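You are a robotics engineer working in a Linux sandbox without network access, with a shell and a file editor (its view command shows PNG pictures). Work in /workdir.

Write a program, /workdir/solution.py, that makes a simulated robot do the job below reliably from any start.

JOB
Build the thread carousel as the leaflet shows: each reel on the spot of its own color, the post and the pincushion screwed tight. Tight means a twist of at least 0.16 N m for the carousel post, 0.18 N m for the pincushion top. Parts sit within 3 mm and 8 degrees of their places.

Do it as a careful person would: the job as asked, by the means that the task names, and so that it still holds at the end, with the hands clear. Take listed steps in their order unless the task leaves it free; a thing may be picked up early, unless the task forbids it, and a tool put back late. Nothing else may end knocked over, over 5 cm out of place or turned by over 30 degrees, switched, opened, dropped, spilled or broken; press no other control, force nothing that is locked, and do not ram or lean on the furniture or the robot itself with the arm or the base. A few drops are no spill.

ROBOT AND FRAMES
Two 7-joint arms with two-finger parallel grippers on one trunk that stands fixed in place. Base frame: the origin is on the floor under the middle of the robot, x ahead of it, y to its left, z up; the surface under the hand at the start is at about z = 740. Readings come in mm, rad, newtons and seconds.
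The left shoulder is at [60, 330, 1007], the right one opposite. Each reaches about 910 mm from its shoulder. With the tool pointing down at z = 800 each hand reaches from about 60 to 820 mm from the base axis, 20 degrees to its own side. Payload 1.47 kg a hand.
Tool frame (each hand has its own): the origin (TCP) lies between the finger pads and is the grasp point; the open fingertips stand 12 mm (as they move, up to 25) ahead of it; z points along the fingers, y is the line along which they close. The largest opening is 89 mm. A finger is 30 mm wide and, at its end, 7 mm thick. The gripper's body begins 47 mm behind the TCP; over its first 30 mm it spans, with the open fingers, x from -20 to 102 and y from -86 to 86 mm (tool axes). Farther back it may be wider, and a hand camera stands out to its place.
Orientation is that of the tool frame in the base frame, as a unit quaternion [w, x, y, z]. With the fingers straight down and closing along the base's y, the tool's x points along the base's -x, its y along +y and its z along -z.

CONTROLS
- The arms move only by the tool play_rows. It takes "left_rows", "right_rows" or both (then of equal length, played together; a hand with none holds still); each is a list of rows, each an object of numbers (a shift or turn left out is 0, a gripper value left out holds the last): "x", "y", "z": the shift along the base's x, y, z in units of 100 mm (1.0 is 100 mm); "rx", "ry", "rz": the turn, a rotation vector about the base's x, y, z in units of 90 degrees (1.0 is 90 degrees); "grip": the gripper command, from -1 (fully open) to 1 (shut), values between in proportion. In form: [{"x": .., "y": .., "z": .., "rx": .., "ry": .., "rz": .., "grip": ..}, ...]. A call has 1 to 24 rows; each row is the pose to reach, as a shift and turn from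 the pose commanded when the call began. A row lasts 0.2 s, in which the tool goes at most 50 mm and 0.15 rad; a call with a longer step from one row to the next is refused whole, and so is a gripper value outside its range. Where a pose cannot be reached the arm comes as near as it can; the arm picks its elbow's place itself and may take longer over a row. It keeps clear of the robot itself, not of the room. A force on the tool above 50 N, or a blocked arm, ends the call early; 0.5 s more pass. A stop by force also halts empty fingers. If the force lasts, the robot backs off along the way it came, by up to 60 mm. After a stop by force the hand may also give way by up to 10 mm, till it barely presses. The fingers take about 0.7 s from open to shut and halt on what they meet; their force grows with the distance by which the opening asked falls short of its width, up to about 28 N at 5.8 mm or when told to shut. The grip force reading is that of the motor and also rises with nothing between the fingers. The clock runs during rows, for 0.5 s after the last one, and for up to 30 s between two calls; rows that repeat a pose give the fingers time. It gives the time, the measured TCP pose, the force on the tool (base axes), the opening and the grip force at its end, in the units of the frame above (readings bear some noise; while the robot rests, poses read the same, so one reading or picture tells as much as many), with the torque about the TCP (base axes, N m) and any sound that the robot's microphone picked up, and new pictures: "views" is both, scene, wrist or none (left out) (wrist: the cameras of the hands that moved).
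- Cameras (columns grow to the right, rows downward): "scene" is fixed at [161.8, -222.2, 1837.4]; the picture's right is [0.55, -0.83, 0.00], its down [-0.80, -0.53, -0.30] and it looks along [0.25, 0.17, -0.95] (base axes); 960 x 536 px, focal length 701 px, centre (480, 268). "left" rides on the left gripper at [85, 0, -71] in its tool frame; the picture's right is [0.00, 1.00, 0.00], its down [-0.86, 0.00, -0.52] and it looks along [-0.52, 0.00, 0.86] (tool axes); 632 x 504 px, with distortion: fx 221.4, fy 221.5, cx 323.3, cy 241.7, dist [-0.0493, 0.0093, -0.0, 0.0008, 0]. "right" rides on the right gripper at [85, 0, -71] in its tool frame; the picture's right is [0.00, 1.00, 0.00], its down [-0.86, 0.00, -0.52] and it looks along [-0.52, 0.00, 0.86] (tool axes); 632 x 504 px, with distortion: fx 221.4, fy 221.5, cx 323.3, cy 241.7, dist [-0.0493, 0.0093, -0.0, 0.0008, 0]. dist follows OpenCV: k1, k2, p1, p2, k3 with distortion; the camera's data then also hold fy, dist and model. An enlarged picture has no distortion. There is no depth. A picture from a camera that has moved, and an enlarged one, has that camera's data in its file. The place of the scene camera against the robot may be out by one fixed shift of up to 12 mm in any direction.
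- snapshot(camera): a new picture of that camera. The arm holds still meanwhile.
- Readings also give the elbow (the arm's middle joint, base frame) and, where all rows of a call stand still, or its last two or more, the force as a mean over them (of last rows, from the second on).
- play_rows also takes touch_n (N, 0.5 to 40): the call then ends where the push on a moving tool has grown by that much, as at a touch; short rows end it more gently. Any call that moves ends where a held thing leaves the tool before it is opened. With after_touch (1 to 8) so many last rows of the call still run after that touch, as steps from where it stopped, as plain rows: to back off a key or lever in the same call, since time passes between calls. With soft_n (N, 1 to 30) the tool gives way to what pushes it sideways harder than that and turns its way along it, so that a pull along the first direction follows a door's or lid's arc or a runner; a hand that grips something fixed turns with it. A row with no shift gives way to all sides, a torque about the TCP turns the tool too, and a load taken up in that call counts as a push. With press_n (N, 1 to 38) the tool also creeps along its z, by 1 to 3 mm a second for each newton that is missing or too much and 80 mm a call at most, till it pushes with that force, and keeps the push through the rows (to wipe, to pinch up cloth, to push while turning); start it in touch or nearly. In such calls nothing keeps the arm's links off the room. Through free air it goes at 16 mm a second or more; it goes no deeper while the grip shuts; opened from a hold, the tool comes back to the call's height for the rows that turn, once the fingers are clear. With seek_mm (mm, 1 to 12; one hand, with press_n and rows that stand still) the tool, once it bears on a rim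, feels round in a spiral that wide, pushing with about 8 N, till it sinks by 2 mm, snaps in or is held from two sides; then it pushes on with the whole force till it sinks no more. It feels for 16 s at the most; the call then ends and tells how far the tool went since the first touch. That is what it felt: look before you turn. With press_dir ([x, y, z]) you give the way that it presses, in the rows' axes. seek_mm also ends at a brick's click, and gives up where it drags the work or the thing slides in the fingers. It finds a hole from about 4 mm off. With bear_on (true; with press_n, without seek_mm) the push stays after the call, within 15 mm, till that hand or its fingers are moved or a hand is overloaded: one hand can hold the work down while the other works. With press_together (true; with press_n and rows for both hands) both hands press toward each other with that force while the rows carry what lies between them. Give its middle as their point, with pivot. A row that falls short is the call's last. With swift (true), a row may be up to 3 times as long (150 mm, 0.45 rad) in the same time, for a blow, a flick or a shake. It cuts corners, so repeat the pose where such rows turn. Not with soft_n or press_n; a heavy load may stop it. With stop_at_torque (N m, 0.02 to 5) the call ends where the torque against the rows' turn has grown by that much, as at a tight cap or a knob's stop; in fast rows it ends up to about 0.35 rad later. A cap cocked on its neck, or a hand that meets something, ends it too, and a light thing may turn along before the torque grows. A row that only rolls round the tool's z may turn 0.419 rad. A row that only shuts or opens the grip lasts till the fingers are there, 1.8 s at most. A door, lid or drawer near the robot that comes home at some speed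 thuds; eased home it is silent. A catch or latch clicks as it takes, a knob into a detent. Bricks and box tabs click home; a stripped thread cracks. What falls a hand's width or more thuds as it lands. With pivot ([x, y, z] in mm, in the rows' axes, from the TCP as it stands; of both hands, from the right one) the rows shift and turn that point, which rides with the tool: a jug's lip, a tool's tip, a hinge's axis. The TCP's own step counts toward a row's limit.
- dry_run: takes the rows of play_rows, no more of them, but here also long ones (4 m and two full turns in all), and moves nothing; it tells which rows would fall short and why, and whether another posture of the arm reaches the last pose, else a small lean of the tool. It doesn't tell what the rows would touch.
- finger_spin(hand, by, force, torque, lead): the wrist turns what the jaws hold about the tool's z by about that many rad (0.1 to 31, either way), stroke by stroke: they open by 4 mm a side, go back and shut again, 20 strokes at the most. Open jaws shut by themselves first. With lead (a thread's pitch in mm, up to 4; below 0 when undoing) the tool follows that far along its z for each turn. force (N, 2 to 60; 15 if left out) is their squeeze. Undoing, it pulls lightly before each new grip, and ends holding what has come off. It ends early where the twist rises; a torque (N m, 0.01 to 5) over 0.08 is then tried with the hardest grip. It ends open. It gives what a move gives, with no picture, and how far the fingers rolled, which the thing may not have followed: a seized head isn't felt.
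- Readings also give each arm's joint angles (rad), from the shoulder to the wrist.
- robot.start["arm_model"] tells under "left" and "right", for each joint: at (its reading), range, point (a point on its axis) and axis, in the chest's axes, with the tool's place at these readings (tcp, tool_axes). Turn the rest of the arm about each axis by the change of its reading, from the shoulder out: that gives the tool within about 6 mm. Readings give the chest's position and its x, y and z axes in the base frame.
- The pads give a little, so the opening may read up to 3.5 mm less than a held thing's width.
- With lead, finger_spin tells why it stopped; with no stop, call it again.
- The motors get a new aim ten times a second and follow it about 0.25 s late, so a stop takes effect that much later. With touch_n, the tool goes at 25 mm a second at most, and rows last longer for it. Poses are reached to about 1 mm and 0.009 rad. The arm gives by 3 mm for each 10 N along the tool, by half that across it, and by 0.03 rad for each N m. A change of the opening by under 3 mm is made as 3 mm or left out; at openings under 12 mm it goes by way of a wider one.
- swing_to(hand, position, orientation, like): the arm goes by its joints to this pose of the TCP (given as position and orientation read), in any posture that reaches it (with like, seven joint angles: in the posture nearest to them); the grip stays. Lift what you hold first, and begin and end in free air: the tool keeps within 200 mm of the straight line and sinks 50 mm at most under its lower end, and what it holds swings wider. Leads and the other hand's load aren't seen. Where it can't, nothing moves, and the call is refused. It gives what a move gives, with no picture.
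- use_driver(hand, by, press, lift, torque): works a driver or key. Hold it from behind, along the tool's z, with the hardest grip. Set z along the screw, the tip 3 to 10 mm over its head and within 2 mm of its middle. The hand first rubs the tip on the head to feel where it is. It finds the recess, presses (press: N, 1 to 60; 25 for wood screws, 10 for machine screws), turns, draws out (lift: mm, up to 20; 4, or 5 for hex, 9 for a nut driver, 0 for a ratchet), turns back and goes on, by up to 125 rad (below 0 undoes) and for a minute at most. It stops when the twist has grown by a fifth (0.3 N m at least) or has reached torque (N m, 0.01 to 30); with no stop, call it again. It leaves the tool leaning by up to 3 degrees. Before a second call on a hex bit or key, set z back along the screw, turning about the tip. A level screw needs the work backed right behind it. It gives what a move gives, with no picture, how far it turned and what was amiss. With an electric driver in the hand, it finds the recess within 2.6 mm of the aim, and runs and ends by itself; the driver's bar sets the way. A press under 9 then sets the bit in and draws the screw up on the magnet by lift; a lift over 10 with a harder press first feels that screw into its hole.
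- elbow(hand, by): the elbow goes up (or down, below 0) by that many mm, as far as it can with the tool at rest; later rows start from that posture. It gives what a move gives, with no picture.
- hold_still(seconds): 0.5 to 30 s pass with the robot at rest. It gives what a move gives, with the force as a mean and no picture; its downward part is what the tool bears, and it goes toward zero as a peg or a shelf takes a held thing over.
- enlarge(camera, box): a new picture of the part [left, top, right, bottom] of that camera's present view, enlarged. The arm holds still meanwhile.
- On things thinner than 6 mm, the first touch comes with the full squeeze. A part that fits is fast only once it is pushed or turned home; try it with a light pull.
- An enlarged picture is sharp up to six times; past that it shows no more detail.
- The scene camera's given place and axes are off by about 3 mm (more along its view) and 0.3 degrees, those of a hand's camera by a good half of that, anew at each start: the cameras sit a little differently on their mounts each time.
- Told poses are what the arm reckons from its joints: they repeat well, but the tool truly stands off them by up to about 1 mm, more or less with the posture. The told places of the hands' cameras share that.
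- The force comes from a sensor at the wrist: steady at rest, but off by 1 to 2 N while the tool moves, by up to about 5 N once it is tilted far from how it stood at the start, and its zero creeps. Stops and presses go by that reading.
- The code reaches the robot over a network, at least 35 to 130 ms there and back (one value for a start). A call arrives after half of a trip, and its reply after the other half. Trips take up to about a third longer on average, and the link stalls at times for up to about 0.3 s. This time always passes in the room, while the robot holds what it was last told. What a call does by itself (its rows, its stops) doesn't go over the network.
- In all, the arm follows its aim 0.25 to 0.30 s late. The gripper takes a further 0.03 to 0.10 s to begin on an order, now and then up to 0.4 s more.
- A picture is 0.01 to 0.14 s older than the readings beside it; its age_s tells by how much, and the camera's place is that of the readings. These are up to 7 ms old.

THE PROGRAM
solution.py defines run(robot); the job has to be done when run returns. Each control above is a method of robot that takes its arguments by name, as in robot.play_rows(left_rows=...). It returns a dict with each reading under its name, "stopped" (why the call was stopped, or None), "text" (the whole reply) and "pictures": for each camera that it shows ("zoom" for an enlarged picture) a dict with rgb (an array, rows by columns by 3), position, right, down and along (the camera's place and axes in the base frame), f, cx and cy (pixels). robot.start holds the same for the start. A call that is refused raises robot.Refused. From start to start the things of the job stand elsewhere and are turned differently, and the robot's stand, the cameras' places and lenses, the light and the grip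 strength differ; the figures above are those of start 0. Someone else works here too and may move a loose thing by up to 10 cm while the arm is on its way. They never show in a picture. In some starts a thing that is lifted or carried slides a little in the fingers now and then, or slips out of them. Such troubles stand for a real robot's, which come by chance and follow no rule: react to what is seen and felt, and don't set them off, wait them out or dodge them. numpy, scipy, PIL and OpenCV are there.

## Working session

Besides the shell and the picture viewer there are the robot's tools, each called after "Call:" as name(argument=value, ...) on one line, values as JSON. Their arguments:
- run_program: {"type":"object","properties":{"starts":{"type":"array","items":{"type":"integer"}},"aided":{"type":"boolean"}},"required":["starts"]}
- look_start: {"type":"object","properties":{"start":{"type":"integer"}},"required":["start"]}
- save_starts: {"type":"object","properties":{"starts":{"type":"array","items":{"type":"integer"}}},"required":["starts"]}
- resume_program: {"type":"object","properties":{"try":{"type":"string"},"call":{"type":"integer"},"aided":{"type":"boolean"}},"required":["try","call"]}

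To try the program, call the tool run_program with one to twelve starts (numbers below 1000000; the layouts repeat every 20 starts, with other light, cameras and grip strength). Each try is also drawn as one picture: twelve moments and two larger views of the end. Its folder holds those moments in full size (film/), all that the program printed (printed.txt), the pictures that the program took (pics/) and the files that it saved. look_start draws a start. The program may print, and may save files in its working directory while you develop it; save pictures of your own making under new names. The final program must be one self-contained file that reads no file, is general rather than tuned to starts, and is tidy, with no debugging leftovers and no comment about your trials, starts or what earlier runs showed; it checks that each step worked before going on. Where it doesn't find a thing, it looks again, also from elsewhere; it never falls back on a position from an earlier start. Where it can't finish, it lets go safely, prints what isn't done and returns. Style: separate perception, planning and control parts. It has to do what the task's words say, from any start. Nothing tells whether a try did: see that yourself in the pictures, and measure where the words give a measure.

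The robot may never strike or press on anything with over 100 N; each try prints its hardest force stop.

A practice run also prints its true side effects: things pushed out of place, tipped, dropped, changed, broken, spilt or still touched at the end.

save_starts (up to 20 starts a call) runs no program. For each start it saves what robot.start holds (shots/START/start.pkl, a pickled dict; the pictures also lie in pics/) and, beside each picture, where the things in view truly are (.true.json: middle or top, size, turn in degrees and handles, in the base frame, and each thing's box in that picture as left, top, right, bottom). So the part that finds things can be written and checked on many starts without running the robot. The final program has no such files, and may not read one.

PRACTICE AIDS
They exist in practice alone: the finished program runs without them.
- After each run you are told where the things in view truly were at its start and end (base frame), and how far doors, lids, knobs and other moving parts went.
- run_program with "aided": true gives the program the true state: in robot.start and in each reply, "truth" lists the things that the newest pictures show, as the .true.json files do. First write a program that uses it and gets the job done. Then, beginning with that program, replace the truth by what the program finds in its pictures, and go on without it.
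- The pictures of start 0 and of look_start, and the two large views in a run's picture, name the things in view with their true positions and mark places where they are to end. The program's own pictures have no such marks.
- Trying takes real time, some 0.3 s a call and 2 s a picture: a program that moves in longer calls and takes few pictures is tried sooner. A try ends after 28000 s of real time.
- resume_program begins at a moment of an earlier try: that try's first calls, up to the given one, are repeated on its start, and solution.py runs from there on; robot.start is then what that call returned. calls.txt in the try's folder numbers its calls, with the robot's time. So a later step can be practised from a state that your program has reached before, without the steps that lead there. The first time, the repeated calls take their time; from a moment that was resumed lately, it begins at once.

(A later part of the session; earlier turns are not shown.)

```bash
cd /workdir && cat src/45_bench.py src/50_stance.py src/55_plan.py
```

```text
# =============================================================================
# Perception: what is known of the table and of everything on it
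# =============================================================================

def calibrate(views, base_pose, level):
    """How a camera truly sits, from its views of the base: (correction, base pose, rms misfit in mm)."""
    landmarks = np.array(SPOTS + [spot + (BASE_PEG_TOP - BASE_TOP) * Z for spot in SPOTS])
    sightings = []
    for view in views:
        pose, _ = search(view, BASE, [base_pose], grid(10, 2), 2)
        fit = refine(view, BASE, pose, (8, 8, 8, 0.02, 0.02, 0.05), 4)
        fit = refine(view, BASE, fit.pose, (8, 8, 8, 0.02, 0.02, 0.05), 1)
        sightings.append(transform(inverse(view.pose) @ fit.pose, landmarks))

    def unpack(values):
        return (make_pose(values[:3], rotation(values[3:6])),
                make_pose([*(base_pose[:2, 3] + values[6:8]), level + values[8]], rotation(values[9:]) @ base_pose[:3, :3]))

    def misfits(values):
        correction, pose = unpack(values)
        expected = [transform(inverse(view.told @ correction) @ pose, landmarks) for view in views]
        return np.ravel([(unit(a) - unit(b)) * np.linalg.norm(a, axis=1)[:, None] for a, b in zip(expected, sightings)])

    spreads = np.array([3, 3, 3, 0.006, 0.006, 0.006, 50, 50, 0.4, 0.002, 0.002, 0.2])
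    values = least_squares(lambda values: np.concatenate([misfits(values) / 0.6, values / spreads]), np.zeros(12),
                           x_scale=spreads).x
    return *unpack(values), math.sqrt(3 * np.mean(misfits(values) ** 2))


class Bench:
    """The table, the leaflet and the parts. The base is laid out on the table's middle line."""

    def __init__(self):
        self.level, self.middle_line = TABLE_LEVEL, 0.0
        self.leaflet, self.things, self.spot_colours = None, [], None
        self.touched = np.zeros((0, 3))

    def first(self, kind):
        return next((thing for thing in self.things if thing.kind is kind), None)

    def others(self, *excepted):
        """The leaflet and all parts but the given ones."""
        return [other for other in [self.leaflet] + self.things if other and other not in excepted]

    def obstacles(self, *excepted):
        """Points all over the known things, and those where something unseen was touched."""
        return np.vstack([other.hull() for other in self.others(*excepted)] + [self.touched])

    def missing(self):
        return [kind for kind, count in KIT.items() if sum(thing.kind is kind for thing in self.things) < count]

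    @property
    def complete(self):
        return not self.missing() and all(thing.colour for thing in self.things if thing.kind is REEL)

    def forget_loose_parts(self):
        self.things = [thing for thing in self.things if thing.carrier or thing.kind is BASE]
        self.touched = self.touched[:0]

    def riders(self, carrier):
        return [thing for thing in self.things if thing.rests_on(carrier)]

    def assembly(self, carrier):
        """A part together with all that is mounted on it, as one kind that looks different from every side."""
        kind, into = carrier.kind, inverse(carrier.pose)
        solids = [solid.placed(into @ thing.pose, thing.colour) for thing in self.riders(carrier) for solid in thing.kind.solids]
        if kind is BASE:
            solids += [Lathe([(SPOT_RADIUS, BASE_TOP, colour), (0, BASE_TOP)], at=spot)
                       for spot, colour in zip(SPOTS, self.spot_colours)]
        return Kind(kind.name, kind.solids + solids, kind.marks, repeats=1)

    def take_stock(self, views):
        """Adds the parts that the views show and that are not known yet."""
        self.leaflet = Leaflet.find(views, self.level) or self.leaflet
        self.track_base(views)
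        for kind in self.missing():
            count = KIT[kind] - sum(thing.kind is kind for thing in self.things)
            found = find_parts(views, kind, count, self.level, self.others(), kind.leans if kind is POST else [0.0])
            if len(found) < count:
                found = find_parts(views, kind, count, self.level, self.others(), [0.0] + kind.leans)
            self.things += found
        base = self.first(BASE)
        if base and not self.spot_colours:
            self.spot_colours, self.middle_line = spot_colours(views, base), base.middle[1]
        self.name_reels(views)

    def track_base(self, views):
        """Finds the base anew, with what is on it, in case it has been moved or turned."""
        base = self.first(BASE)
        if base:
            views = sorted(views, key=lambda view: -view.shows(base.hull()).mean())[:3]
            for found in find_parts(views, self.assembly(base), 1, self.level, self.others(base, *self.riders(base)), [0.0]):
                log("  base", difference(base.pose, found.pose), round(float(found.quality), 2))
                base.pose = found.pose

    def name_reels(self, views):
        reels = [thing for thing in self.things if thing.kind is REEL]
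        free = [colour for colour in COLOURS if all(reel.colour != colour for reel in reels)]
        seen = {reel: thread_colour(views, reel, self.others(reel)) for reel in reels if not reel.colour}
        seen = {reel: colour for reel, colour in seen.items() if colour}
        for reel, name in zip(seen, name_colours(seen.values(), free) if seen else ()):
            reel.colour = name

    def refit(self, view, thing, spreads, reach, turns=((0, 0, 0),), plane=(X, Y), axes=np.eye(3)):
        """Fits a known thing to a view anew, from up to `reach` off its pose. The tier is fitted with what is on it."""
        kind, step = thing.kind, max(0.5, reach / 8)
        riders = self.riders(thing) if kind is TIER else []
        kind, others = self.assembly(thing) if riders else kind, self.others(thing, *riders)
        poses = [turned(thing.pose, np.array(vector, float), thing.middle) for vector in turns]
        pose, _ = search(view, kind, poses, grid(reach, step, *plane), step, others)
        return refine(view, kind, pose, spreads, 1.5 * step, others, axes)

    def settle(self, view, thing, reach, swing=0.0):
        """Fits a thing that rests on the table or on its carrier anew. False if it isn't there."""
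        before = thing.local
        tip = 0.0 if thing.standing else thing.kind.leans[0]
        yaw = azimuth(thing.pose[:3, 2] if tip else thing.pose[:3, 0])
        if not thing.carrier:
            thing.pose = thing.kind.resting(thing.middle * [1, 1, 0] + self.level * Z, tip, yaw)
        turn = 0.35 * reach / thing.kind.size
        count = max(2, round(swing / turn)) if tip or thing.kind.repeats else 0
        fit = self.refit(view, thing, (3, 3, 0.05 if thing.carrier else 0.3, 0.001, 0.001, 0.1), reach,
                         np.outer(np.arange(-count, count + 1) * turn, Z))
        log("  settle", thing, view.name, fit.pose[:3, 3], difference(thing.pose, fit.pose)[0], round(difference(thing.pose, fit.pose)[1][2] / DEG, 1), f"{fit.edges:.2f} {fit.colours:.2f}")
        if fit.quality < GOOD_FIT:
            thing.local = before
            return False
        thing.pose = fit.pose
        if thing.carrier:
            yaw = azimuth(thing.local[:3, 0] if thing.kind.repeats else before[:3, 0])
            thing.local = upright([*thing.local[:2, 3], before[2, 3]], yaw)
        return True

    def fit_gripped(self, view, load):
        """Fits a part in the fingers that is about as high and as tilted as it is thought to be."""
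        return self.refit(view, load, (2, 2, 0.3, 0.002, 0.002, 0.05), 3)

    def fit_slid(self, view, load):
        """Fits a part that may have slid along the pads and turned about the line between them."""
        axes = view.tool[:3, :3]
        plane = (unit(np.cross(axes[:, 1], load.middle - view.eye)), axes[:, 1])
        fits = [self.refit(view, load, (3, 1, 3, 0.02, 0.15, 0.05), 7, [tilt * axes[:, 1]], plane, axes)
                for tilt in np.arange(-4, 5) * 4 * DEG]
        return max(fits, key=lambda fit: fit.edges - 0.25 * np.linalg.norm(difference(load.pose, fit.pose)[1]))

    def free_places(self, thing, near, side):
        """Places on one side of the table with room for a thing, the nearest first."""
        points = self.obstacles(thing)[::3]
        points = points[points[:, 2] < self.level + 150, :2]
        cells = TABLE_CELLS[(np.abs(TABLE_CELLS[:, :2] - (450, side * 260)) < (155, 250)).all(1)
                            & (np.abs(TABLE_CELLS[:, 1] - self.middle_line) < 450)]
        room = cKDTree(points).query(cells[:, :2])[0]
        merit = np.minimum(room - thing.kind.radius, 45) - 0.08 * np.linalg.norm(cells[:, :2] - near[:2], axis=1)
        places = []
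        for cell in best_first(zip(np.where(room > thing.kind.radius + 15, merit, -math.inf), cells)):
            if all(flat_distance(cell, place) > 55 for place in places):
                places.append(cell + self.level * Z)
        return places


# =============================================================================
# Planning: how the hand is held, and the ways between two poses
# =============================================================================

ROW_SHIFT, ROW_TURN, FAST_ROLL = 45.0, 0.135, 0.39
LEAST_RADIUS = 250.0


def tool_pose(position, yaw, tilt=(0, 0, 0)):
    """The fingers point down and the camera looks toward the yaw; then the hand is tilted by a rotation vector."""
    return make_pose(position, rotation(tilt) @ rotation(yaw * Z) @ TOOL_DOWN)


def yaw_and_tilt(tool):
    tilt = turn_between(-Z, tool[:3, 2])
    return azimuth(rotation(-tilt) @ tool[:3, :3] @ -X), tilt


class Linkage:
    """A model of an arm with its elbow up: enough to keep its hand within reach and its wrist within range."""

    UPPER_ARM, FOREARM, FOREARM_SKEW, WRIST_OFFSET, HAND = 297.7, 351.2, 0.2225, 76.0, 246.8

    def __init__(self, shoulder):
        self.shoulder, self.sign = shoulder, math.copysign(1, shoulder[1])

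    def bearing(self, point):
        return azimuth(point - self.shoulder)

    def flange(self, tool):
        return transform(tool, -self.HAND * Z)

    def sway(self, tool, elbow):
        """How far the elbow stands beside the upright plane through the shoulder and the flange."""
        return abs((elbow - self.shoulder) @ heading(self.bearing(self.flange(tool)) + math.pi / 2))

    def stance(self, tool):
        """The span from shoulder to wrist, the forearm's twist, the wrist's bend and its roll at a tool pose."""
        along, flange = tool[:3, 2], self.flange(tool)
        hinge = heading(self.bearing(flange) + math.pi / 2)
        for _ in range(4):
            reach = flange - self.WRIST_OFFSET * unit(np.cross(along, hinge)) - self.shoulder
            span = np.linalg.norm(reach)
            cosine = (span ** 2 + self.FOREARM ** 2 - self.UPPER_ARM ** 2) / (2 * span * self.FOREARM)
            pitch = math.asin(reach[2] / span) - math.acos(min(cosine, 1.0)) - self.FOREARM_SKEW
            forearm = math.cos(pitch) * heading(azimuth(reach)) + math.sin(pitch) * Z
            hinge = unit(np.cross(forearm, along))
        twist = math.acos(np.clip(hinge @ heading(azimuth(reach) + math.pi / 2), -1, 1))
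        roll = wrap(self.sign * math.atan2(tool[:3, 0] @ hinge, tool[:3, 0] @ np.cross(along, hinge)))
        return span, twist, math.acos(np.clip(forearm @ along, -1, 1)), roll

    def roll(self, tool):
        return self.stance(tool)[3]

    def strain(self, tool):
        """A cost for poses near the ends of the arm's ranges; infinite beyond them."""
        span, twist, bend, roll = self.stance(tool)
        if not (130 < span < 635 and twist < 1.4 and 0.12 < bend < 2.6 and abs(roll) < 2.75):
            return math.inf
        return 0.15 * max(160 - span, span - 580, 0) + 12 * max(abs(roll) - 2.1, twist - 0.9, 0.3 - bend, 0)

    def posture(self, tool):
        """Joint angles like those of the usual posture at a pose with the fingers down."""
        return [-self.sign * self.bearing(tool[:3, 3]), 0.0, 0.0, 2.0, 0.0, 1.2, self.roll(tool)]

    def way(self, start, goal, step=ROW_SHIFT, turn=ROW_TURN):
        """Poses in short steps from start to goal. They skirt the shoulder, and the wrist never rolls past its stop."""
        (first_yaw, first_tilt), (last_yaw, last_tilt) = yaw_and_tilt(start), yaw_and_tilt(goal)
        swing = self.sign * (self.roll(goal) - self.roll(start)) + self.bearing(goal[:3, 3]) - self.bearing(start[:3, 3])
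        swing += wrap(last_yaw - first_yaw - swing)
        least = min(LEAST_RADIUS, *(flat_distance(pose[:3, 3], self.shoulder) for pose in (start, goal)))

        def between(share):
            position = start[:3, 3] + share * (goal[:3, 3] - start[:3, 3])
            outward = (position - self.shoulder) * [1, 1, 0]
            position = position + unit(outward) * max(least - np.linalg.norm(outward), 0)
            return tool_pose(position, first_yaw + share * swing, first_tilt + share * (last_tilt - first_tilt))

        count = 1
        while True:
            poses = [between(share) for share in np.linspace(0, 1, count + 1)]
            excess = max(max(np.linalg.norm(shift) / step, np.linalg.norm(vector) / turn)
                         for shift, vector in map(difference, poses, poses[1:]))
            if excess <= 1:
                return poses[1:]
            count = max(count + 1, int(count * excess))


# =============================================================================
# Planning: grasps, and poses that keep the hand clear of the things around it
# =============================================================================

HOVER, RELEASE_PLAY, TRAVEL_MARGIN, ABOVE_LOOSE_PARTS = 22.0, 8.0, 16.0, 58.0
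COLLAR_WIDTH = 30.0
HALF_SPAN = 600.0
YAWS = np.arange(0, math.tau, 12 * DEG)
CORNERS = np.array([(x, y, z) for x in (0, 1) for y in (0, 1) for z in (0, 1)])


def clearance(points, tool, boxes):
    """The least distance between points of the room and boxes that ride with the tool, up to 50 mm."""
    local = transform(inverse(tool), points)
    near = local[((local > boxes[:, 0].min(0) - 50) & (local < boxes[:, 1].max(0) + 50)).all(1)]
    return box_distances(near, boxes).min(initial=50.0)


def lowest(tool, boxes):
    """The height of the lowest corner of boxes that ride with the tool."""
    return transform(tool, boxes[:, :1] + CORNERS * (boxes[:, 1:] - boxes[:, :1]))[..., 2].min()


def load_box(load):
    """The box, in the tool frame, that holds a thing in the hand."""
    points = transform(load.local, load.kind.hull)
    return np.array([[points.min(0), points.max(0)]])


def top_grasp(thing, yaw, tilt=0.0):
    """The tool pose that takes a standing part from above, the hand tilted about its closing line."""
    width, height = thing.kind.grip
    axes = rotation(yaw * Z) @ rotation(tilt * Y) @ TOOL_DOWN
    tips = transform(thing.pose, height * Z) + 15 * abs(math.sin(tilt)) * Z
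    return make_pose(tips - fingertip(width) * axes[:, 2], axes)


def side_grasp(thing, level, tilt, reverse):
    """The tool pose that takes a lying part by its waist, the hand leaning over its top end by the tilt."""
    width, height = thing.kind.waist
    along = azimuth(thing.pose[:3, 2])
    axes = rotation(along * Z) @ rotation(tilt * Y) @ rotation(reverse * math.pi * Z) @ TOOL_DOWN
    tool = make_pose(transform(thing.pose, height * Z) - (fingertip(width) - 12) * axes[:, 2], axes)
    sunk = level + 1.5 - lowest(tool, hand_boxes(width)[:2])
    return shifted(tool, -axes[:, 2] * max(sunk, 0) / math.cos(tilt))


def collar_grasp(post, yaw):
    """The tool pose that holds the mounted post by its collar, leaning so that the rod passes the palm."""
    axes = rotation(yaw * Z) @ rotation(-38 * DEG * Y) @ TOOL_DOWN
    return make_pose(transform(post.pose, (POST_SHOULDER - 4) * Z) - (fingertip(COLLAR_WIDTH) - 10) * axes[:, 2], axes)


class Planner:
    """Chooses among poses for one arm."""

    def __init__(self, bench, linkage):
        self.bench, self.linkage = bench, linkage

    def lift(self, tool, gap, top):
        """How far the hand has to rise from a pose to be clear of something that high, and of any loose part."""
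        return max(top + HOVER, self.bench.level + ABOVE_LOOSE_PARTS) - lowest(tool, hand_boxes(gap))

    def merit(self, tool, gap, points, top, now, plenty=10.0):
        """How good a pose is to come down to, with the given opening, from above a height."""
        boxes = hand_boxes(gap)
        strain = max(self.linkage.strain(shifted(tool, rise * Z)) for rise in (0, self.lift(tool, gap, top)))
        aside = abs(self.linkage.flange(tool)[1] - self.bench.middle_line)
        if strain == math.inf or aside > HALF_SPAN or lowest(tool, boxes[2:]) < self.bench.level + 5:
            return -math.inf
        room = min(clearance(points, shifted(tool, rise * Z), boxes) for rise in (0, 30))
        if room < 1.5:
            return -math.inf
        return min(room, plenty) - strain - 0.4 * abs(self.linkage.roll(tool) - self.linkage.roll(now))

    def near(self, place, *excepted):
        points = self.bench.obstacles(*excepted)
        return points[np.linalg.norm(points[:, :2] - place[:2], axis=1) < 300]

    def grasps(self, thing, now):
        """Ways to take a standing part, the best first, as (yaw, tilt, opening)."""
        points, options = self.near(thing.middle, thing), []
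        for tilt in np.array([0, 14, -14, 26, -26]) * DEG:
            for play in (22, 12):
                gap = max(thing.kind.grip[0] + play, 36 if thing.kind is POST else 0)
                for yaw in YAWS:
                    merit = self.merit(top_grasp(thing, yaw, tilt), gap, points, thing.top, now)
                    options.append((merit + 0.3 * play - 14 * abs(tilt), (yaw, tilt, gap)))
                if max(merit for merit, _ in options) > 14:
                    return best_first(options)
        return best_first(options)

    def side_grasps(self, thing, now, stances):
        """Ways to take a lying part, the best first, as (tilt, reverse, opening)."""
        points = self.near(thing.middle, thing)
        return best_first((self.merit(side_grasp(thing, self.bench.level, tilt * DEG, reverse), gap, points, thing.top, now)
                           + 0.3 * gap - 0.7 * rank, (tilt * DEG, reverse, gap))
                          for rank, (tilt, reverse) in enumerate(stances) for gap in thing.kind.waist[0] + np.array([24, 12]))

    def collar_yaws(self, post, gap, now):
        """Yaws from which the post's collar can be taken and turned on by a radian, the best first."""
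        points = self.near(post.middle, post)
        return best_first((min(self.merit(collar_grasp(post, yaw - turn), gap, points, post.top, now) for turn in (0, 1))
                           - 2 * abs(self.linkage.roll(collar_grasp(post, yaw - 0.5))), yaw) for yaw in YAWS)

    def placings(self, thing, held, poses, gap, now):
        """The poses for a part that lies in the hand as `held`, those first that leave the hand most room."""
        points, top = self.near(poses[0][:3, 3], thing), Thing(thing.kind, poses[0]).top
        return best_first((self.merit(pose @ inverse(held), gap + RELEASE_PLAY, points, top, now, 14), pose) for pose in poses)

    def sighting(self, tool, load, mount, target):
        """The pose beside a tool pose from which the camera sees a point past the part in the hand."""
        for back in np.arange(0, 100, 10):
            pose = shifted(tool, back * heading(yaw_and_tilt(tool)[0]))
            eye, beyond = (pose @ mount)[:3, 3], target + 6 * heading(yaw_and_tilt(tool)[0])
            if not Thing(load.kind, pose @ load.local).hides(beyond[None], eye)[0]:
                break
        return pose

    def viewpoint(self, point, distance, roll, mount, tilt=(0, 0, 0)):
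        """A free pose in which the camera looks at a point from a distance, the wrist's roll as near as can be to that given."""
        points, options = self.bench.obstacles(), []
        for other in np.arange(-2.6, 2.61, 0.2):
            yaw = self.linkage.bearing(point) + self.linkage.sign * (other + math.pi)
            camera = tool_pose(point, yaw, tilt) @ mount
            tool = tool_pose(2 * point - camera[:3, 3] - distance * camera[:3, 2], yaw, tilt)
            if clearance(points, tool, hand_boxes(FULL_GAP)) > TRAVEL_MARGIN:
                options.append((-abs(other - roll) - 0.15 * self.linkage.strain(tool), tool))
        return next(iter(best_first(options)), None)

    def route(self, start, goal, gap, load):
        """The corners of the lowest way from start to goal that is clear of everything: up, straight on, and down."""
        points, boxes = self.bench.obstacles(load), hand_boxes(gap)
        if load:
            boxes = np.vstack([boxes, load_box(load)])

        def least_rise(pose):
            rise = max(self.bench.level + ABOVE_LOOSE_PARTS - lowest(pose, boxes), 0)
            while clearance(points, shifted(pose, rise * Z), boxes) < TRAVEL_MARGIN:
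                rise += 6
            return rise

        way = [start] + self.linkage.way(start, goal, 20, 0.2)
        needs, shares = np.array([least_rise(pose) for pose in way]), np.linspace(0, 1, len(way))
        firsts = np.linspace(needs[0], needs[0] + 2 * (needs.max() - needs[0]), 17)
        lasts = [max(((needs[1:] - first * (1 - shares[1:])) / shares[1:]).max(), 0) for first in firsts]
        lines = sorted(zip(firsts, lasts), key=sum)
        first, last = next((line for line in lines
                            if all(self.linkage.strain(shifted(pose, rise * Z)) < math.inf
                                   for pose, rise in zip(way, np.linspace(*line, len(way))))), lines[0])
        return [shifted(start, first * Z), shifted(goal, last * Z), goal]


def best_first(options):
    return [option for merit, option in sorted(options, key=lambda entry: -entry[0]) if merit > -math.inf]
```

```bash
cd /workdir && cat src/60_arm.py src/80_job.py
```

```text
# =============================================================================
# Control: one arm with its gripper and its camera
# =============================================================================

class Trouble(Exception):
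    """A step has not worked out."""


class Refusal(Trouble):
    """The robot has not taken an order."""


class Arm:
    ROWS_A_CALL, MOST_SWAY = 24, 70.0

    def __init__(self, robot, side):
        self.robot, self.side, self.reading = robot, side, dict(robot.start)
        chest = make_pose(robot.start["chest position"], np.transpose(robot.start["chest axes"]))
        self.linkage = Linkage(transform(chest, robot.start["arm_model"][side]["point"][0]))
        self.camera, self.lens = Camera(), robot.start["pictures"][side]
        self.mount = inverse(self.pose) @ camera_pose(self.lens)
        self.aim, self.stopped, self.tied = self.pose, None, False

    def read(self, name):
        return self.reading[f"{self.side}_{name}"]

    @property
    def pose(self):
        w, x, y, z = self.read("orientation")
        return make_pose(self.read("position"), Rotation.from_quat([x, y, z, w]).as_matrix())

    @property
    def gap(self):
        return self.read("finger_gap")

    def call(self, control, **arguments):
        try:
            reply = getattr(self.robot, control)(**arguments)
        except self.robot.Refused as refusal:
            raise Refusal(f"the {self.side} arm refused: {refusal}") from refusal
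        self.reading.update(reply)
        self.stopped = reply["stopped"]
        return reply

    def rows(self, poses):
        steps = (difference(self.aim, pose) for pose in poses)
        return [dict(zip(("x", "y", "z", "rx", "ry", "rz"), [*map(float, shift / 100), *map(float, vector / (90 * DEG))]))
                for shift, vector in steps]

    def reaches(self, *goals):
        """Whether the arm can go through these poses in turn."""
        poses = []
        for start, goal in zip((self.aim, *goals), goals):
            poses += self.linkage.way(start, goal, 200, 1.2)
        return "fall short" not in self.robot.dry_run(**{f"{self.side}_rows": self.rows(poses[:24])})["text"]

    def play(self, poses, **options):
        """Plays poses as rows, and keeps track of the pose that the arm aims at. False if the rows were stopped.

        A free hand learns from where it ends up. One that is tied to something fixed doesn't, or it would strain at it.
        """
        self.call("play_rows", **{f"{self.side}_rows": self.rows(poses)}, **options)
        shift, vector = difference(poses[-1], self.pose)
        if self.tied and not self.stopped:
            self.aim = poses[-1]
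        elif self.stopped or np.linalg.norm(shift) > 1.5 or np.linalg.norm(vector) > 0.015:
            self.aim = self.pose
        else:
            self.aim = shifted(turned(poses[-1], 0.25 * vector, poses[-1][:3, 3]), 0.25 * shift)
        return not self.stopped

    def advance(self, goal, step=ROW_SHIFT, turn=ROW_TURN, **options):
        """Moves toward a pose. False if something stopped the hand."""
        poses = self.linkage.way(self.aim, goal, step, turn) + [goal]
        calls = np.array_split(poses, math.ceil(len(poses) / self.ROWS_A_CALL))
        return all(self.play(part, **options) for part in calls)

    def move(self, goal, **options):
        """Moves to a pose and checks that the hand has got there."""
        for _ in range(2):
            if not self.advance(goal, **options):
                raise Trouble(f"the {self.side} hand was stopped: {self.stopped}")
            shift, vector = difference(goal, self.pose)
            if np.linalg.norm(shift) < 3 and np.linalg.norm(vector) < 0.05:
                return
        raise Trouble(f"the {self.side} hand fell short by {np.linalg.norm(shift):.0f} mm")

    def turn(self, angle, centre, step, **options):
        """Turns the hand clockwise about the upright through a point, in one go."""
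        angles = np.linspace(0, angle, math.ceil(angle / step) + 1)[1:]
        return self.play([turned(self.aim, -part * Z, centre) for part in angles], **options)

    def roll(self, goal):
        """Moves to a pose that differs mainly by a roll of the wrist; briskly if the robot takes it for a pure one."""
        try:
            self.move(goal, turn=FAST_ROLL)
        except Refusal:
            self.move(goal)

    def swing(self, goal):
        """Goes to a pose by the joints, into the usual posture."""
        x, y, z, w = map(float, Rotation.from_matrix(goal[:3, :3]).as_quat())
        self.call("swing_to", hand=self.side, position=goal[:3, 3].tolist(), orientation=[w, x, y, z],
                  like=self.linkage.posture(goal))
        self.aim = self.pose

    def raise_elbow(self):
        """Brings the elbow back up if it has wandered off to one side."""
        if self.linkage.sway(self.pose, np.array(self.read("elbow"))) > self.MOST_SWAY:
            log("  elbow", self.side, self.linkage.sway(self.pose, np.array(self.read("elbow"))).round(), self.read("joint angles"), self.read("position"))
            self.call("elbow", hand=self.side, by=200)
            log("     ->", self.linkage.sway(self.pose, np.array(self.read("elbow"))).round(), self.read("joint angles"), self.read("position"))

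    def open(self, gap):
        self.call("play_rows", **{f"{self.side}_rows": [{"grip": 1 - 2 * min(gap / FULL_GAP, 1.0)}]})
        self.tied = False

    def shut(self, tied):
        """Shuts the fingers, on a loose thing or on one that ties the hand to its place."""
        self.open(0)
        self.tied = tied

    def enlarge(self, box):
        picture = self.call("enlarge", camera=self.side, box=[float(edge) for edge in box])["pictures"]["zoom"]
        return View(picture, self.camera, self.pose, self.gap)

    def look(self, points, margin=15.0):
        """A view that frames the points with a margin, as far as the camera sees them."""
        local = transform(inverse(self.pose @ self.mount), points)
        local[:, 2] = np.maximum(local[:, 2], 0.45 * np.linalg.norm(local, axis=1))
        lens, size = self.lens, np.array(self.lens["rgb"].shape[1::-1])
        matrix = np.array([[lens["f"], 0, lens["cx"]], [0, lens["f"], lens["cy"]], [0, 0, 1]])
        pixels = cv2.projectPoints(local, np.zeros(3), np.zeros(3), matrix, np.array(lens["dist"], float))[0][:, 0]
        border = margin * lens["f"] / np.median(local[:, 2])
        low, high = np.clip(pixels.min(0) - border, 0, size), np.clip(pixels.max(0) + border, 0, size)
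        half = size / 2 * np.clip(((high - low) / size).max(), 1 / 6, 0.99)
        centre = np.clip((low + high) / 2, half + 1, size - half - 1)
        return self.enlarge([*(centre - half), *(centre + half)])


# =============================================================================
# The job
# =============================================================================

ATTEMPTS = 5


class Job:
    def __init__(self, robot):
        self.bench = Bench()
        self.hands = [Hand(robot, side, self.bench) for side in ("left", "right")]
        self.steps = []

    def engage(self, hand):
        """Gets the other arm out of the way, and this one into its usual posture."""
        for other in self.hands:
            if other is not hand:
                other.park()
        if abs(hand.arm.read("joint angles")[2]) > 1.3:
            log(" posture", hand.arm.read("joint angles"))
            hand.park()
            hand.wake()
        return hand

    def handiest(self, thing):
        return sorted(self.hands, key=lambda hand: -hand.sign * thing.middle[1])

    def at_work(self):
        """The hand that is over the table, or else the one that is nearer to the carousel."""
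        return self.engage(min(self.handiest(self.bench.first(BASE)), key=lambda hand: hand.parked))

    def review(self):
        """Looks over the whole table; from other places as well, as long as a part is missing."""
        for shift in SURVEY_SHIFTS:
            views = [view for hand in self.hands for view in self.engage(hand).survey(shift)]
            before = list(self.bench.things)
            if shift is SURVEY_SHIFTS[0]:
                self.bench.forget_loose_parts()
            self.bench.take_stock(views)
            log("stock", [k.name for k in self.bench.missing()], views[0].name)
            log([(str(t), t.middle.round().tolist(), round(lean(t.pose) / DEG), round(float(t.quality), 2)) for t in self.bench.things
                 if not t.carrier and not any(o.kind is t.kind and np.linalg.norm(o.middle - t.middle) < 8 for o in before)])
            if self.bench.complete:
                return

    def persist(self, action):
        """Does an action. After a trouble it frees the hands, looks over the table anew and tries again."""
        for attempt in range(1, ATTEMPTS + 1):
            try:
                if attempt > 1:
                    for hand in sorted(self.hands, key=lambda hand: hand.parked):
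                        hand.withdraw()
                    self.review()
                return action()
            except Trouble as trouble:
                print(f"TROUBLE: {trouble}.")
        raise Trouble(f"{ATTEMPTS} attempts have failed")

    def prepare(self):
        if not self.bench.things:
            for hand in self.hands:
                hand.wake()
            self.review()
        if not self.bench.first(BASE):
            raise Trouble("the base is not to be seen")
        for hand in self.hands[::-1]:
            self.engage(hand).calibrate()
        self.steps = leaflet_steps(self.bench.spot_colours)

    def fetch(self, step):
        """Takes the part for a step from the table, and returns the hand that holds it."""
        part = next((thing for thing in self.bench.things
                     if thing.kind is step.kind and thing.colour == step.colour and not thing.carrier), None)
        if not part:
            raise Trouble(f"no {step} is to be seen")
        hands = self.handiest(part)
        if not part.standing and not any(self.engage(hand).stand_up(part) for hand in hands):
            raise Trouble(f"neither hand can stand the {part} up")
        hand = next((hand for hand in hands if self.engage(hand).pick(part)), None)
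        if not hand:
            raise Trouble(f"neither hand can get at the {part}")
        return hand

    def confirm(self, step):
        """Checks that the step's part is in its place, and strikes it off if it isn't."""
        if not self.at_work().sees_seated(step):
            self.bench.things.remove(step.part)
            step.part = None
        return bool(step.part)

    def do(self, step):
        checkpoint(self, step)
        if not step.part and step.kind in self.bench.missing():
            step.part = Thing(step.kind, step.place, step.colour, self.bench.first(step.carrier))
            self.bench.things.append(step.part)
            self.confirm(step)
        if step.kind is RIBBON and not step.part:
            self.at_work().square(next(step for step in self.steps if step.kind is TIER))
        if not step.part:
            self.fetch(step).mount(step)
        if step.twist:
            self.at_work().screw(step)
        if not self.confirm(step):
            raise Trouble(f"the {step} is not in its place")
        step.done = True

    def build(self):
        for step in self.steps:
            if not step.done:
                self.persist(partial(self.do, step))
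        hand, step = self.at_work(), next(step for step in self.steps if step.kind is TIER)
        hand.look_from(step.part, 230, 1.5)
        hand.sight(step.part)
        log("FINAL skew", step.skew / DEG)

    def finish(self):
        """Puts down whatever is still held, parks the hands, and tells what is left undone."""
        for hand in sorted(self.hands, key=lambda hand: hand.parked):
            for _ in range(ATTEMPTS):
                try:
                    hand.withdraw()
                    break
                except Trouble as trouble:
                    print(f"TROUBLE: {trouble}.")
        undone = [str(step) for step in self.steps if not step.done] if self.steps else ["the whole carousel"]
        print(f"NOT done: {', '.join(undone)}." if undone else "The carousel is built.")


def checkpoint(job, step):
    pass


def run(robot):
    job = Job(robot)
    try:
        job.persist(job.prepare)
        job.build()
    except Trouble as trouble:
        print(f"Giving up: {trouble}.")
    finally:
        job.finish()
```

```bash
cd /workdir && cat src/70_skills.py
```

```text
# =============================================================================
# Control: looking, taking and placing
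# =============================================================================

SURVEY_HEIGHT = 260.0
SURVEY_STATIONS = ((440, 400), (480, 290), (480, 180), (480, 70), (480, -40))
SURVEY_SHIFTS = ((0, 0), (-100, -50), (60, -25))
SURVEY_BOXES = ((50, 35, 360, 282), (286, 35, 596, 282))
CALIBRATION_STANCES = ((-2.1, 0, 0), (-1.2, 16, 0), (-0.3, 0, 18), (0.8, -12, 0), (1.9, 0, -18))
LEANING_STANCES, PLUMB_STANCES = ((45, 0), (52, 0), (30, 1), (22, 1)), ((0, 0), (0, 1), (15, 0), (-15, 1), (-15, 0), (15, 1))
STROKE, TWIST_MARGIN = 4.6, 0.08


class Hand:
    """One arm at work on the bench."""

    def __init__(self, robot, side, bench):
        self.arm, self.bench = Arm(robot, side), bench
        self.linkage, self.planner = self.arm.linkage, Planner(bench, self.arm.linkage)
        self.sign, self.load, self.parked = self.linkage.sign, None, False

    def station(self, x, y):
        return tool_pose([x, self.sign * y, self.bench.level + SURVEY_HEIGHT], self.sign * 90 * DEG)

    def wake(self):
        self.arm.swing(self.station(340, 400))
        self.parked = True

    def park(self):
        if not self.parked:
            self.travel(self.station(340, 400 + np.clip(self.sign * self.bench.middle_line, 0, 100)))
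            self.parked = True

    def travel(self, goal):
        self.parked = False
        for corner in self.planner.route(self.arm.aim, goal, self.arm.gap, self.load):
            shift, vector = difference(self.arm.aim, corner)
            if np.linalg.norm(shift) > 0.5 or np.linalg.norm(vector) > 0.005:
                self.arm.move(corner)
                self.arm.raise_elbow()
                self.check_load()

    def holds(self):
        return self.arm.gap > self.held_width - 4

    def check_load(self):
        if self.load and not self.holds():
            raise Trouble(f"the {self.load} has slipped out of the {self.arm.side} hand")

    def survey(self, shift):
        """Views of this arm's side of the table."""
        views = []
        for x, y in np.add(SURVEY_STATIONS, shift):
            self.travel(self.station(x, y))
            views += [self.arm.enlarge(box) for box in SURVEY_BOXES]
        self.arm.camera.table_colour = table_colour(views, self.bench.level)
        return views

    def look_from(self, thing, distance, roll, tilt=(0, 0, 0), margin=15.0):
        """A view of a thing from a distance, or None if the hand can't get there."""
        tool = self.planner.viewpoint(thing.middle, distance, roll, self.arm.mount, tilt)
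        if tool is None or not self.arm.reaches(shifted(tool, 40 * Z), tool):
            return None
        self.travel(tool)
        return self.arm.look(thing.hull(), margin)

    def calibrate(self):
        base = self.bench.first(BASE)
        views = [self.look_from(base, 255, roll, np.array([about_x, about_y, 0]) * DEG)
                 for roll, about_x, about_y in CALIBRATION_STANCES]
        views = [view for view in views if view]
        if len(views) < 3:
            raise Trouble(f"the {self.arm.side} camera can't get round the base")
        correction, pose, misfit = calibrate(views, base.pose, self.bench.level)
        log("calibrated", self.arm.side, correction[:3, 3], rotation_vector(correction[:3, :3]) / DEG, pose[:3, 3], round(misfit, 2))
        if misfit > 0.8:
            raise Trouble(f"the {self.arm.side} camera's views of the base disagree")
        self.arm.camera.correction, base.pose = correction, pose

    def find_again(self, thing):
        if not self.bench.settle(self.arm.look(thing.hull(), 22), thing, 10):
            raise Trouble(f"the {thing} is not where it was")

    def close_on(self, thing, grasp, gap, width):
        """Comes down on a part, to the tool pose that `grasp` gives for it after a last look, and shuts the fingers."""
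        rise = self.planner.lift(grasp(), gap, thing.top)
        self.arm.open(gap)
        self.travel(shifted(grasp(), rise * Z))
        self.find_again(thing)
        if np.linalg.norm(difference(self.arm.aim, shifted(grasp(), rise * Z))[0]) > 4:
            self.arm.move(shifted(grasp(), rise * Z))
        if not self.arm.advance(grasp(), touch_n=6):
            raise Trouble(f"the fingers met something on their way to the {thing}")
        self.arm.shut(tied=bool(thing.carrier))
        log("  grip", self.arm.gap, self.arm.read("ft_force"), self.arm.read("joint angles"))
        if not width * thing.kind.squeeze - 5 < self.arm.gap < width + 3:
            raise Trouble(f"the fingers have missed the {thing}")

    def take(self, thing, grasp, gap, width):
        self.close_on(thing, grasp, gap, width)
        local = inverse(self.arm.pose) @ thing.pose
        thing.carrier, thing.local = self.arm, shifted(local, -transform(local, thing.kind.middle)[1] * Y)
        self.load, self.held_width = thing, self.arm.gap
        self.weigh_up_load(leeway=3.0)

    def reaches(self, *tools):
        """Whether the arm can come down to each of these poses in turn."""
        return self.arm.reaches(*(shifted(tool, rise * Z) for tool in tools for rise in (60, 0, 60)))

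    def pick(self, thing):
        """Takes a standing part from above. False if this hand can't get at it."""
        for yaw, tilt, gap in self.planner.grasps(thing, self.arm.aim)[:18:3]:
            if self.reaches(top_grasp(thing, yaw, tilt)):
                log(" pick", thing, self.arm.side, round(yaw / DEG), round(tilt / DEG), gap)
                self.take(thing, lambda: top_grasp(thing, yaw, tilt), gap, thing.kind.grip[0])
                return True
        return False

    def free_placing(self, thing, grasp, tip, suits=lambda pose: True):
        """A pose on a free part of the table, upright or tipped, to which the arm can bring a part from a grasp."""
        held = inverse(grasp) @ thing.pose
        for place in self.bench.free_places(thing, thing.middle, self.sign)[:10]:
            poses = [pose for pose in (thing.kind.resting(place, tip, yaw) for yaw in YAWS) if suits(pose)]
            gap = self.arm.gap if self.load else thing.kind.waist[0]
            for pose in self.planner.placings(thing, held, poses, gap, grasp)[:6:2] if poses else ():
                if self.reaches(grasp, pose @ inverse(held)):
                    return pose
        return None

    def shift_lying(self, thing, stances, tip, suits=lambda pose: True):
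        """Takes a lying part by its waist and puts it down elsewhere, tipped so much. False if this hand can't."""
        for tilt, reverse, gap in self.planner.side_grasps(thing, self.arm.aim, stances):
            grasp = partial(side_grasp, thing, self.bench.level, tilt, reverse)
            goal = self.free_placing(thing, grasp(), tip, suits) if self.reaches(grasp()) else None
            if goal is not None:
                log(" shift lying", thing, self.arm.side, round(tilt / DEG), reverse, gap, goal[:3, 3], tip)
                self.take(thing, grasp, gap, thing.kind.waist[0])
                self.set_down(goal)
                return True
        return False

    def stand_up(self, thing):
        """Stands a lying part on the table, first laying it round if the wrist can't lean over it as it lies."""
        def handy(pose):
            return abs(wrap(azimuth(pose[:3, 2]) - self.linkage.bearing(pose[:3, 3]))) < 60 * DEG

        if self.shift_lying(thing, LEANING_STANCES, 0.0):
            return True
        if not self.shift_lying(thing, PLUMB_STANCES, thing.kind.leans[0], handy):
            return False
        self.park()
        return self.shift_lying(thing, LEANING_STANCES, 0.0)

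    def over(self, pose, rise=0.0):
        """The tool pose that holds the load so much above a pose."""
        return shifted(pose @ inverse(self.load.local), rise * Z)

    def weigh_up_load(self, leeway=1.0):
        """Looks at how the part lies in the fingers. It has slid if it is farther than the leeway from where it was."""
        load = self.load
        view = self.arm.look(load.hull(), 12).squeezed(load.kind.squeeze)
        fit = self.bench.fit_gripped(view, load)
        moved = np.linalg.norm(transform(fit.pose, load.kind.middle) - load.middle)
        axes = self.arm.pose[:3, :3]
        log("  held", view.name, (transform(fit.pose, load.kind.middle) - load.middle) @ axes, f"{fit.edges:.2f} {fit.colours:.2f}")
        if moved > leeway or fit.edges < 0.7:
            slid = self.bench.fit_slid(view, load)
            log("   SLID" if slid.edges > fit.edges + (0.15 if moved < leeway else -0.03) else "   loose", (transform(slid.pose, load.kind.middle) - load.middle) @ axes, difference(load.pose, slid.pose)[1] @ axes / DEG, f"{slid.edges:.2f}")
            if slid.edges > fit.edges + (0.15 if moved < leeway else -0.03):
                fit = slid
        load.pose = fit.pose

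    def let_go(self, pose, carrier=None):
        """Opens the fingers on the load, which is then at that pose, and lifts the hand off it."""
        load, self.load = self.load, None
        self.arm.open(self.arm.gap + RELEASE_PLAY + 2)
        load.carrier = carrier
        load.pose = pose
        self.arm.move(shifted(self.arm.aim, self.planner.lift(self.arm.aim, self.arm.gap, load.top) * Z))

    def set_down(self, pose):
        self.travel(self.over(pose, ABOVE_LOOSE_PARTS))
        self.weigh_up_load()
        self.arm.move(self.over(pose, ABOVE_LOOSE_PARTS - 4))
        if self.arm.advance(self.over(pose, 5), touch_n=5):
            self.arm.advance(self.over(pose, -3), step=2, touch_n=3)
        log("  down", self.load.pose[:3, 3] - pose[:3, 3], (self.arm.stopped or "")[:60])
        self.check_load()
        if self.load.pose[2, 3] > pose[2, 3] + 6:
            self.bench.touched = np.vstack([self.bench.touched, transform(pose, self.load.kind.hull)])
            raise Trouble(f"something is in the way of the {self.load}")
        self.let_go(pose)

    def withdraw(self):
        """After a trouble: puts down what the hand still holds, and gets it out of the way."""
        if self.load and not self.holds():
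            self.bench.things.remove(self.load)
            self.load = None
        if self.load:
            lying = lean(self.load.pose) > 45 * DEG
            goal = self.free_placing(self.load, self.arm.aim, self.load.kind.leans[0] if lying else 0.0)
            if goal is None:
                raise Trouble(f"there is no place to put the {self.load} down")
            self.set_down(goal)
        elif not self.parked:
            self.arm.open(self.arm.gap + RELEASE_PLAY)
        self.park()

    def sight(self, carrier):
        """Looks at where the carousel and the carrier on it stand now."""
        base = self.bench.first(BASE)
        if not self.bench.settle(self.arm.look(base.hull(), 5), base, 4):
            raise Trouble("the base is not where it was")
        if carrier is not base and not self.bench.settle(self.arm.look(carrier.hull(), 8), carrier, 3, 12 * DEG):
            raise Trouble(f"the {carrier} is not where it should be")

    def lower(self, level, feel, **options):
        """Lowers the load straight down to a level. False if it sticks, even after feeling round where that is asked."""
        for _ in range(6):
            height = self.load.pose[2, 3]
            if height < level + 0.7 or self.arm.advance(shifted(self.arm.aim, (level - height) * Z), **options):
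                return True
            self.check_load()
            log("   lower", round(level, 1), self.load.pose[:3, 3], self.arm.read("ft_force"))
            if self.load.pose[2, 3] > max(height - 0.7, level + 1.5):
                if feel:
                    self.arm.play([self.arm.aim] * 2, press_n=8, seek_mm=2, press_dir=[0, 0, -1])
                    log("   SEEK", self.load.pose[:3, 3], self.arm.read("ft_force"), self.arm.reading["time_s"], self.arm.stopped)
                if self.load.pose[2, 3] > height - 1.5:
                    return False
            elif self.load.pose[2, 3] <= level + 1.5:
                return True
        return False

    def line_up(self, step):
        """Brings the part in the hand near its peg or rod and looks at both. Returns the pose in which it is to sit."""
        load, carrier = self.load, self.bench.first(step.carrier)
        turns = np.arange(load.kind.repeats) * math.tau / load.kind.repeats if load.kind.repeats else YAWS
        poses = [carrier.pose @ step.place @ upright((0, 0, 0), turn) for turn in turns]
        pose = next((pose for pose in self.planner.placings(load, load.local, poses, self.arm.gap, self.arm.aim)[:8]
                     if self.reaches(self.over(pose, step.depth - 14))), None)
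        if pose is None:
            raise Trouble(f"the {self.arm.side} hand can't get the {load} to its place")
        local, peg_top = inverse(carrier.pose) @ pose, pose[:3, 3] + step.depth * Z
        self.travel(self.planner.sighting(self.over(pose, step.depth + 20), load, self.arm.mount, peg_top))
        self.sight(carrier)
        self.weigh_up_load()
        return carrier.pose @ local

    def insert(self, step, seat):
        """Lowers the part in the hand onto its peg or rod. Returns how far above its seat it has stopped."""
        load, level = self.load, seat[2, 3]
        self.arm.move(self.over(seat, step.depth + 12))
        self.arm.advance(self.over(seat, step.depth + 3), touch_n=5)
        log("  above", load.pose[:3, 3] - seat[:3, 3])
        if self.lower(level + step.depth - 4, False, step=2, touch_n=4):
            if step.twist:
                self.arm.advance(shifted(self.arm.aim, (level - load.pose[2, 3]) * Z), step=2, touch_n=4)
            else:
                self.lower(level - 0.3, step.carrier is POST, touch_n=6)
        log("  in", load.pose[:3, 3] - seat[:3, 3], self.arm.read("ft_force"), self.arm.gap, bool(self.arm.stopped))
        self.check_load()
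        return load.pose[2, 3] - level

    def mount(self, step):
        """Puts the part in the hand in its place; one that is to be screwed on is left on the start of its thread."""
        carrier, part = self.bench.first(step.carrier), self.load
        for offset in (0, 0, 2, -2):
            seat = self.line_up(step)
            short = self.insert(step, shifted(seat, offset * heading(yaw_and_tilt(self.over(seat))[0])))
            if short < min(step.depth - 5, 10):
                break
            log("  STUCK", short)
            self.arm.move(shifted(self.arm.aim, (step.depth + 20 - short) * Z))
        else:
            raise Trouble(f"the {part} sticks {short:.0f} mm above its seat")
        step.part = part
        if step.twist:
            self.arm.open(self.arm.gap + RELEASE_PLAY)
            self.load, part.carrier, part.local = None, carrier, shifted(step.place, short * Z)
        else:
            self.let_go(carrier.pose @ step.place, carrier)

    def sees_seated(self, step):
        """Whether the step's part is to be seen in its place: from here, or else from other sides."""
        part, expected = step.part, step.part.local
        for roll in (None, -1.5, 0.0, 1.5):
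            view = self.arm.look(part.hull(), 10) if roll is None else self.look_from(part, 200, roll)
            if view and self.bench.settle(view, part, 4) and flat_distance(part.local[:3, 3], step.place[:3, 3]) < 2:
                return True
            log("NOT SEATED?")
            part.local = expected
        return False

    def square(self, step):
        """Turns the tier on its rod till its pegs stand where the leaflet has them."""
        tier = step.part
        for _ in range(3):
            self.look_from(tier, 210, self.linkage.roll(self.arm.aim))
            self.sight(tier)
            log("  skew", step.skew / DEG)
            if abs(step.skew) < 1.0 * DEG:
                return
            yaw, tilt, gap = next(iter(self.planner.grasps(tier, self.arm.aim)), (0, 0, 0))
            if not gap:
                break
            self.close_on(tier, lambda: top_grasp(tier, yaw, tilt), gap, TIER.grip[0])
            before = self.arm.pose
            self.arm.move(turned(self.arm.aim, -step.skew * Z, tier.middle), turn=0.03)
            self.load = tier
            self.let_go(turned(tier.pose, difference(before, self.arm.pose)[1] * Z, tier.middle), tier.carrier)
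        raise Trouble("the upper tier can't be turned into line")

    def twist(self, axis):
        """The torque, in N m, with which the hand turns something clockwise about an upright axis."""
        lever = (self.arm.pose[:3, 3] - axis) / 1000
        return self.arm.read("torque")[2] + np.cross(lever, self.arm.read("ft_force"))[2]

    def rolled(self, thing, roll):
        """The grasp from above on a standing part with that roll of the wrist, counted clockwise."""
        return top_grasp(thing, self.linkage.bearing(thing.middle) + math.pi - roll)

    def grip_for_stroke(self, part):
        """Shuts the fingers on a part that stands on its thread, the wrist rolled back for a stroke."""
        width, start = part.kind.grip[0], partial(self.rolled, part, -STROKE / 2)
        if np.linalg.norm(difference(self.arm.aim, start())[0]) > 20:
            self.close_on(part, start, width + 22, width)
        else:
            self.arm.roll(start())
            self.arm.shut(tied=True)

    def run_down(self, step, angle, play, **options):
        """Turns a part down its thread by an angle, stroke by stroke, unless a stroke is stopped."""
        part, strokes = step.part, math.ceil(angle / STROKE)
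        for _ in range(strokes):
            self.grip_for_stroke(part)
            part.local = shifted(part.local, -min(PITCH * angle / strokes / math.tau, (part.local - step.place)[2, 3]) * Z)
            goal = self.rolled(part, angle / strokes - STROKE / 2)
            ran = self.arm.advance(goal, **options) if options else self.arm.roll(goal) or True
            log("  stroke", ran, self.arm.read("position"), self.arm.gap, self.arm.read("ft_force"), self.arm.read("torque"))
            self.arm.open(self.arm.gap + play)
            if not ran:
                return

    def screw_post(self, step):
        """Spins the post down by its rod, which slips in the fingers once it is seated, and tightens it by its collar."""
        post, gap = step.part, COLLAR_WIDTH + 16
        self.run_down(step, POST_THREAD + STROKE, RELEASE_PLAY)
        self.arm.open(gap)
        self.arm.move(shifted(self.arm.aim, 70 * Z))
        post.local = step.place
        yaw = next((yaw for yaw in self.planner.collar_yaws(post, gap, self.arm.aim)
                    if self.reaches(collar_grasp(post, yaw), collar_grasp(post, yaw - 1))), None)
        if yaw is None:
            raise Trouble("the hand can't get at the post's collar")
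        rise = self.planner.lift(collar_grasp(post, yaw), gap, post.top)
        self.travel(shifted(collar_grasp(post, yaw), rise * Z))
        self.arm.move(collar_grasp(post, yaw))
        self.bench.settle(self.arm.look(post.hull(), 8), post, 3)
        idle, twist = self.twist(post.middle), 0.0
        self.arm.shut(tied=True)
        for angle in (0.55, 0.2, 0.2):
            if twist < step.twist + TWIST_MARGIN:
                self.arm.turn(angle, post.middle, 0.04, press_n=8, press_dir=[0, 0, -1])
                twist = self.twist(post.middle) - idle
                log("  twists", angle, round(twist, 2), "idle", round(idle, 2), self.arm.read("ft_force"), self.arm.read("position"))
        self.arm.open(gap)
        self.arm.move(shifted(self.arm.aim, rise * Z))
        view = self.look_from(post.carrier, 280, self.linkage.roll(self.arm.aim), margin=45)
        self.bench.track_base([view] if view else [])
        return twist

    def screw_top(self, step):
        """Runs the pincushion down to just short of its seat, and takes it home in brisk turns, which don't judder."""
        top = step.part
        self.run_down(step, TOP_THREAD - 1.5, 18, stop_at_torque=0.12)
        top.local = step.place
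        self.grip_for_stroke(top)
        left, angle, twist = STROKE, 1.85, 0.0
        while angle < left and twist < step.twist + TWIST_MARGIN:
            self.arm.turn(angle, self.arm.aim[:3, 3], FAST_ROLL)
            twist, left = self.twist(top.middle), left - angle
            log("  twists", angle, round(twist, 2), self.arm.read("ft_force"))
            angle = 0.7 if twist < 0.1 else 0.35
        self.arm.open(top.kind.grip[0] + 18)
        self.arm.move(shifted(self.arm.aim, 60 * Z))
        return twist

    def screw(self, step):
        """Screws a part that stands on its thread tight."""
        twist = self.screw_post(step) if step.kind is POST else self.screw_top(step)
        if twist < step.twist + TWIST_MARGIN / 2:
            raise Trouble(f"the {step} has taken a twist of only {twist:.2f} N m")


def log(*words):
    print(*words)
```

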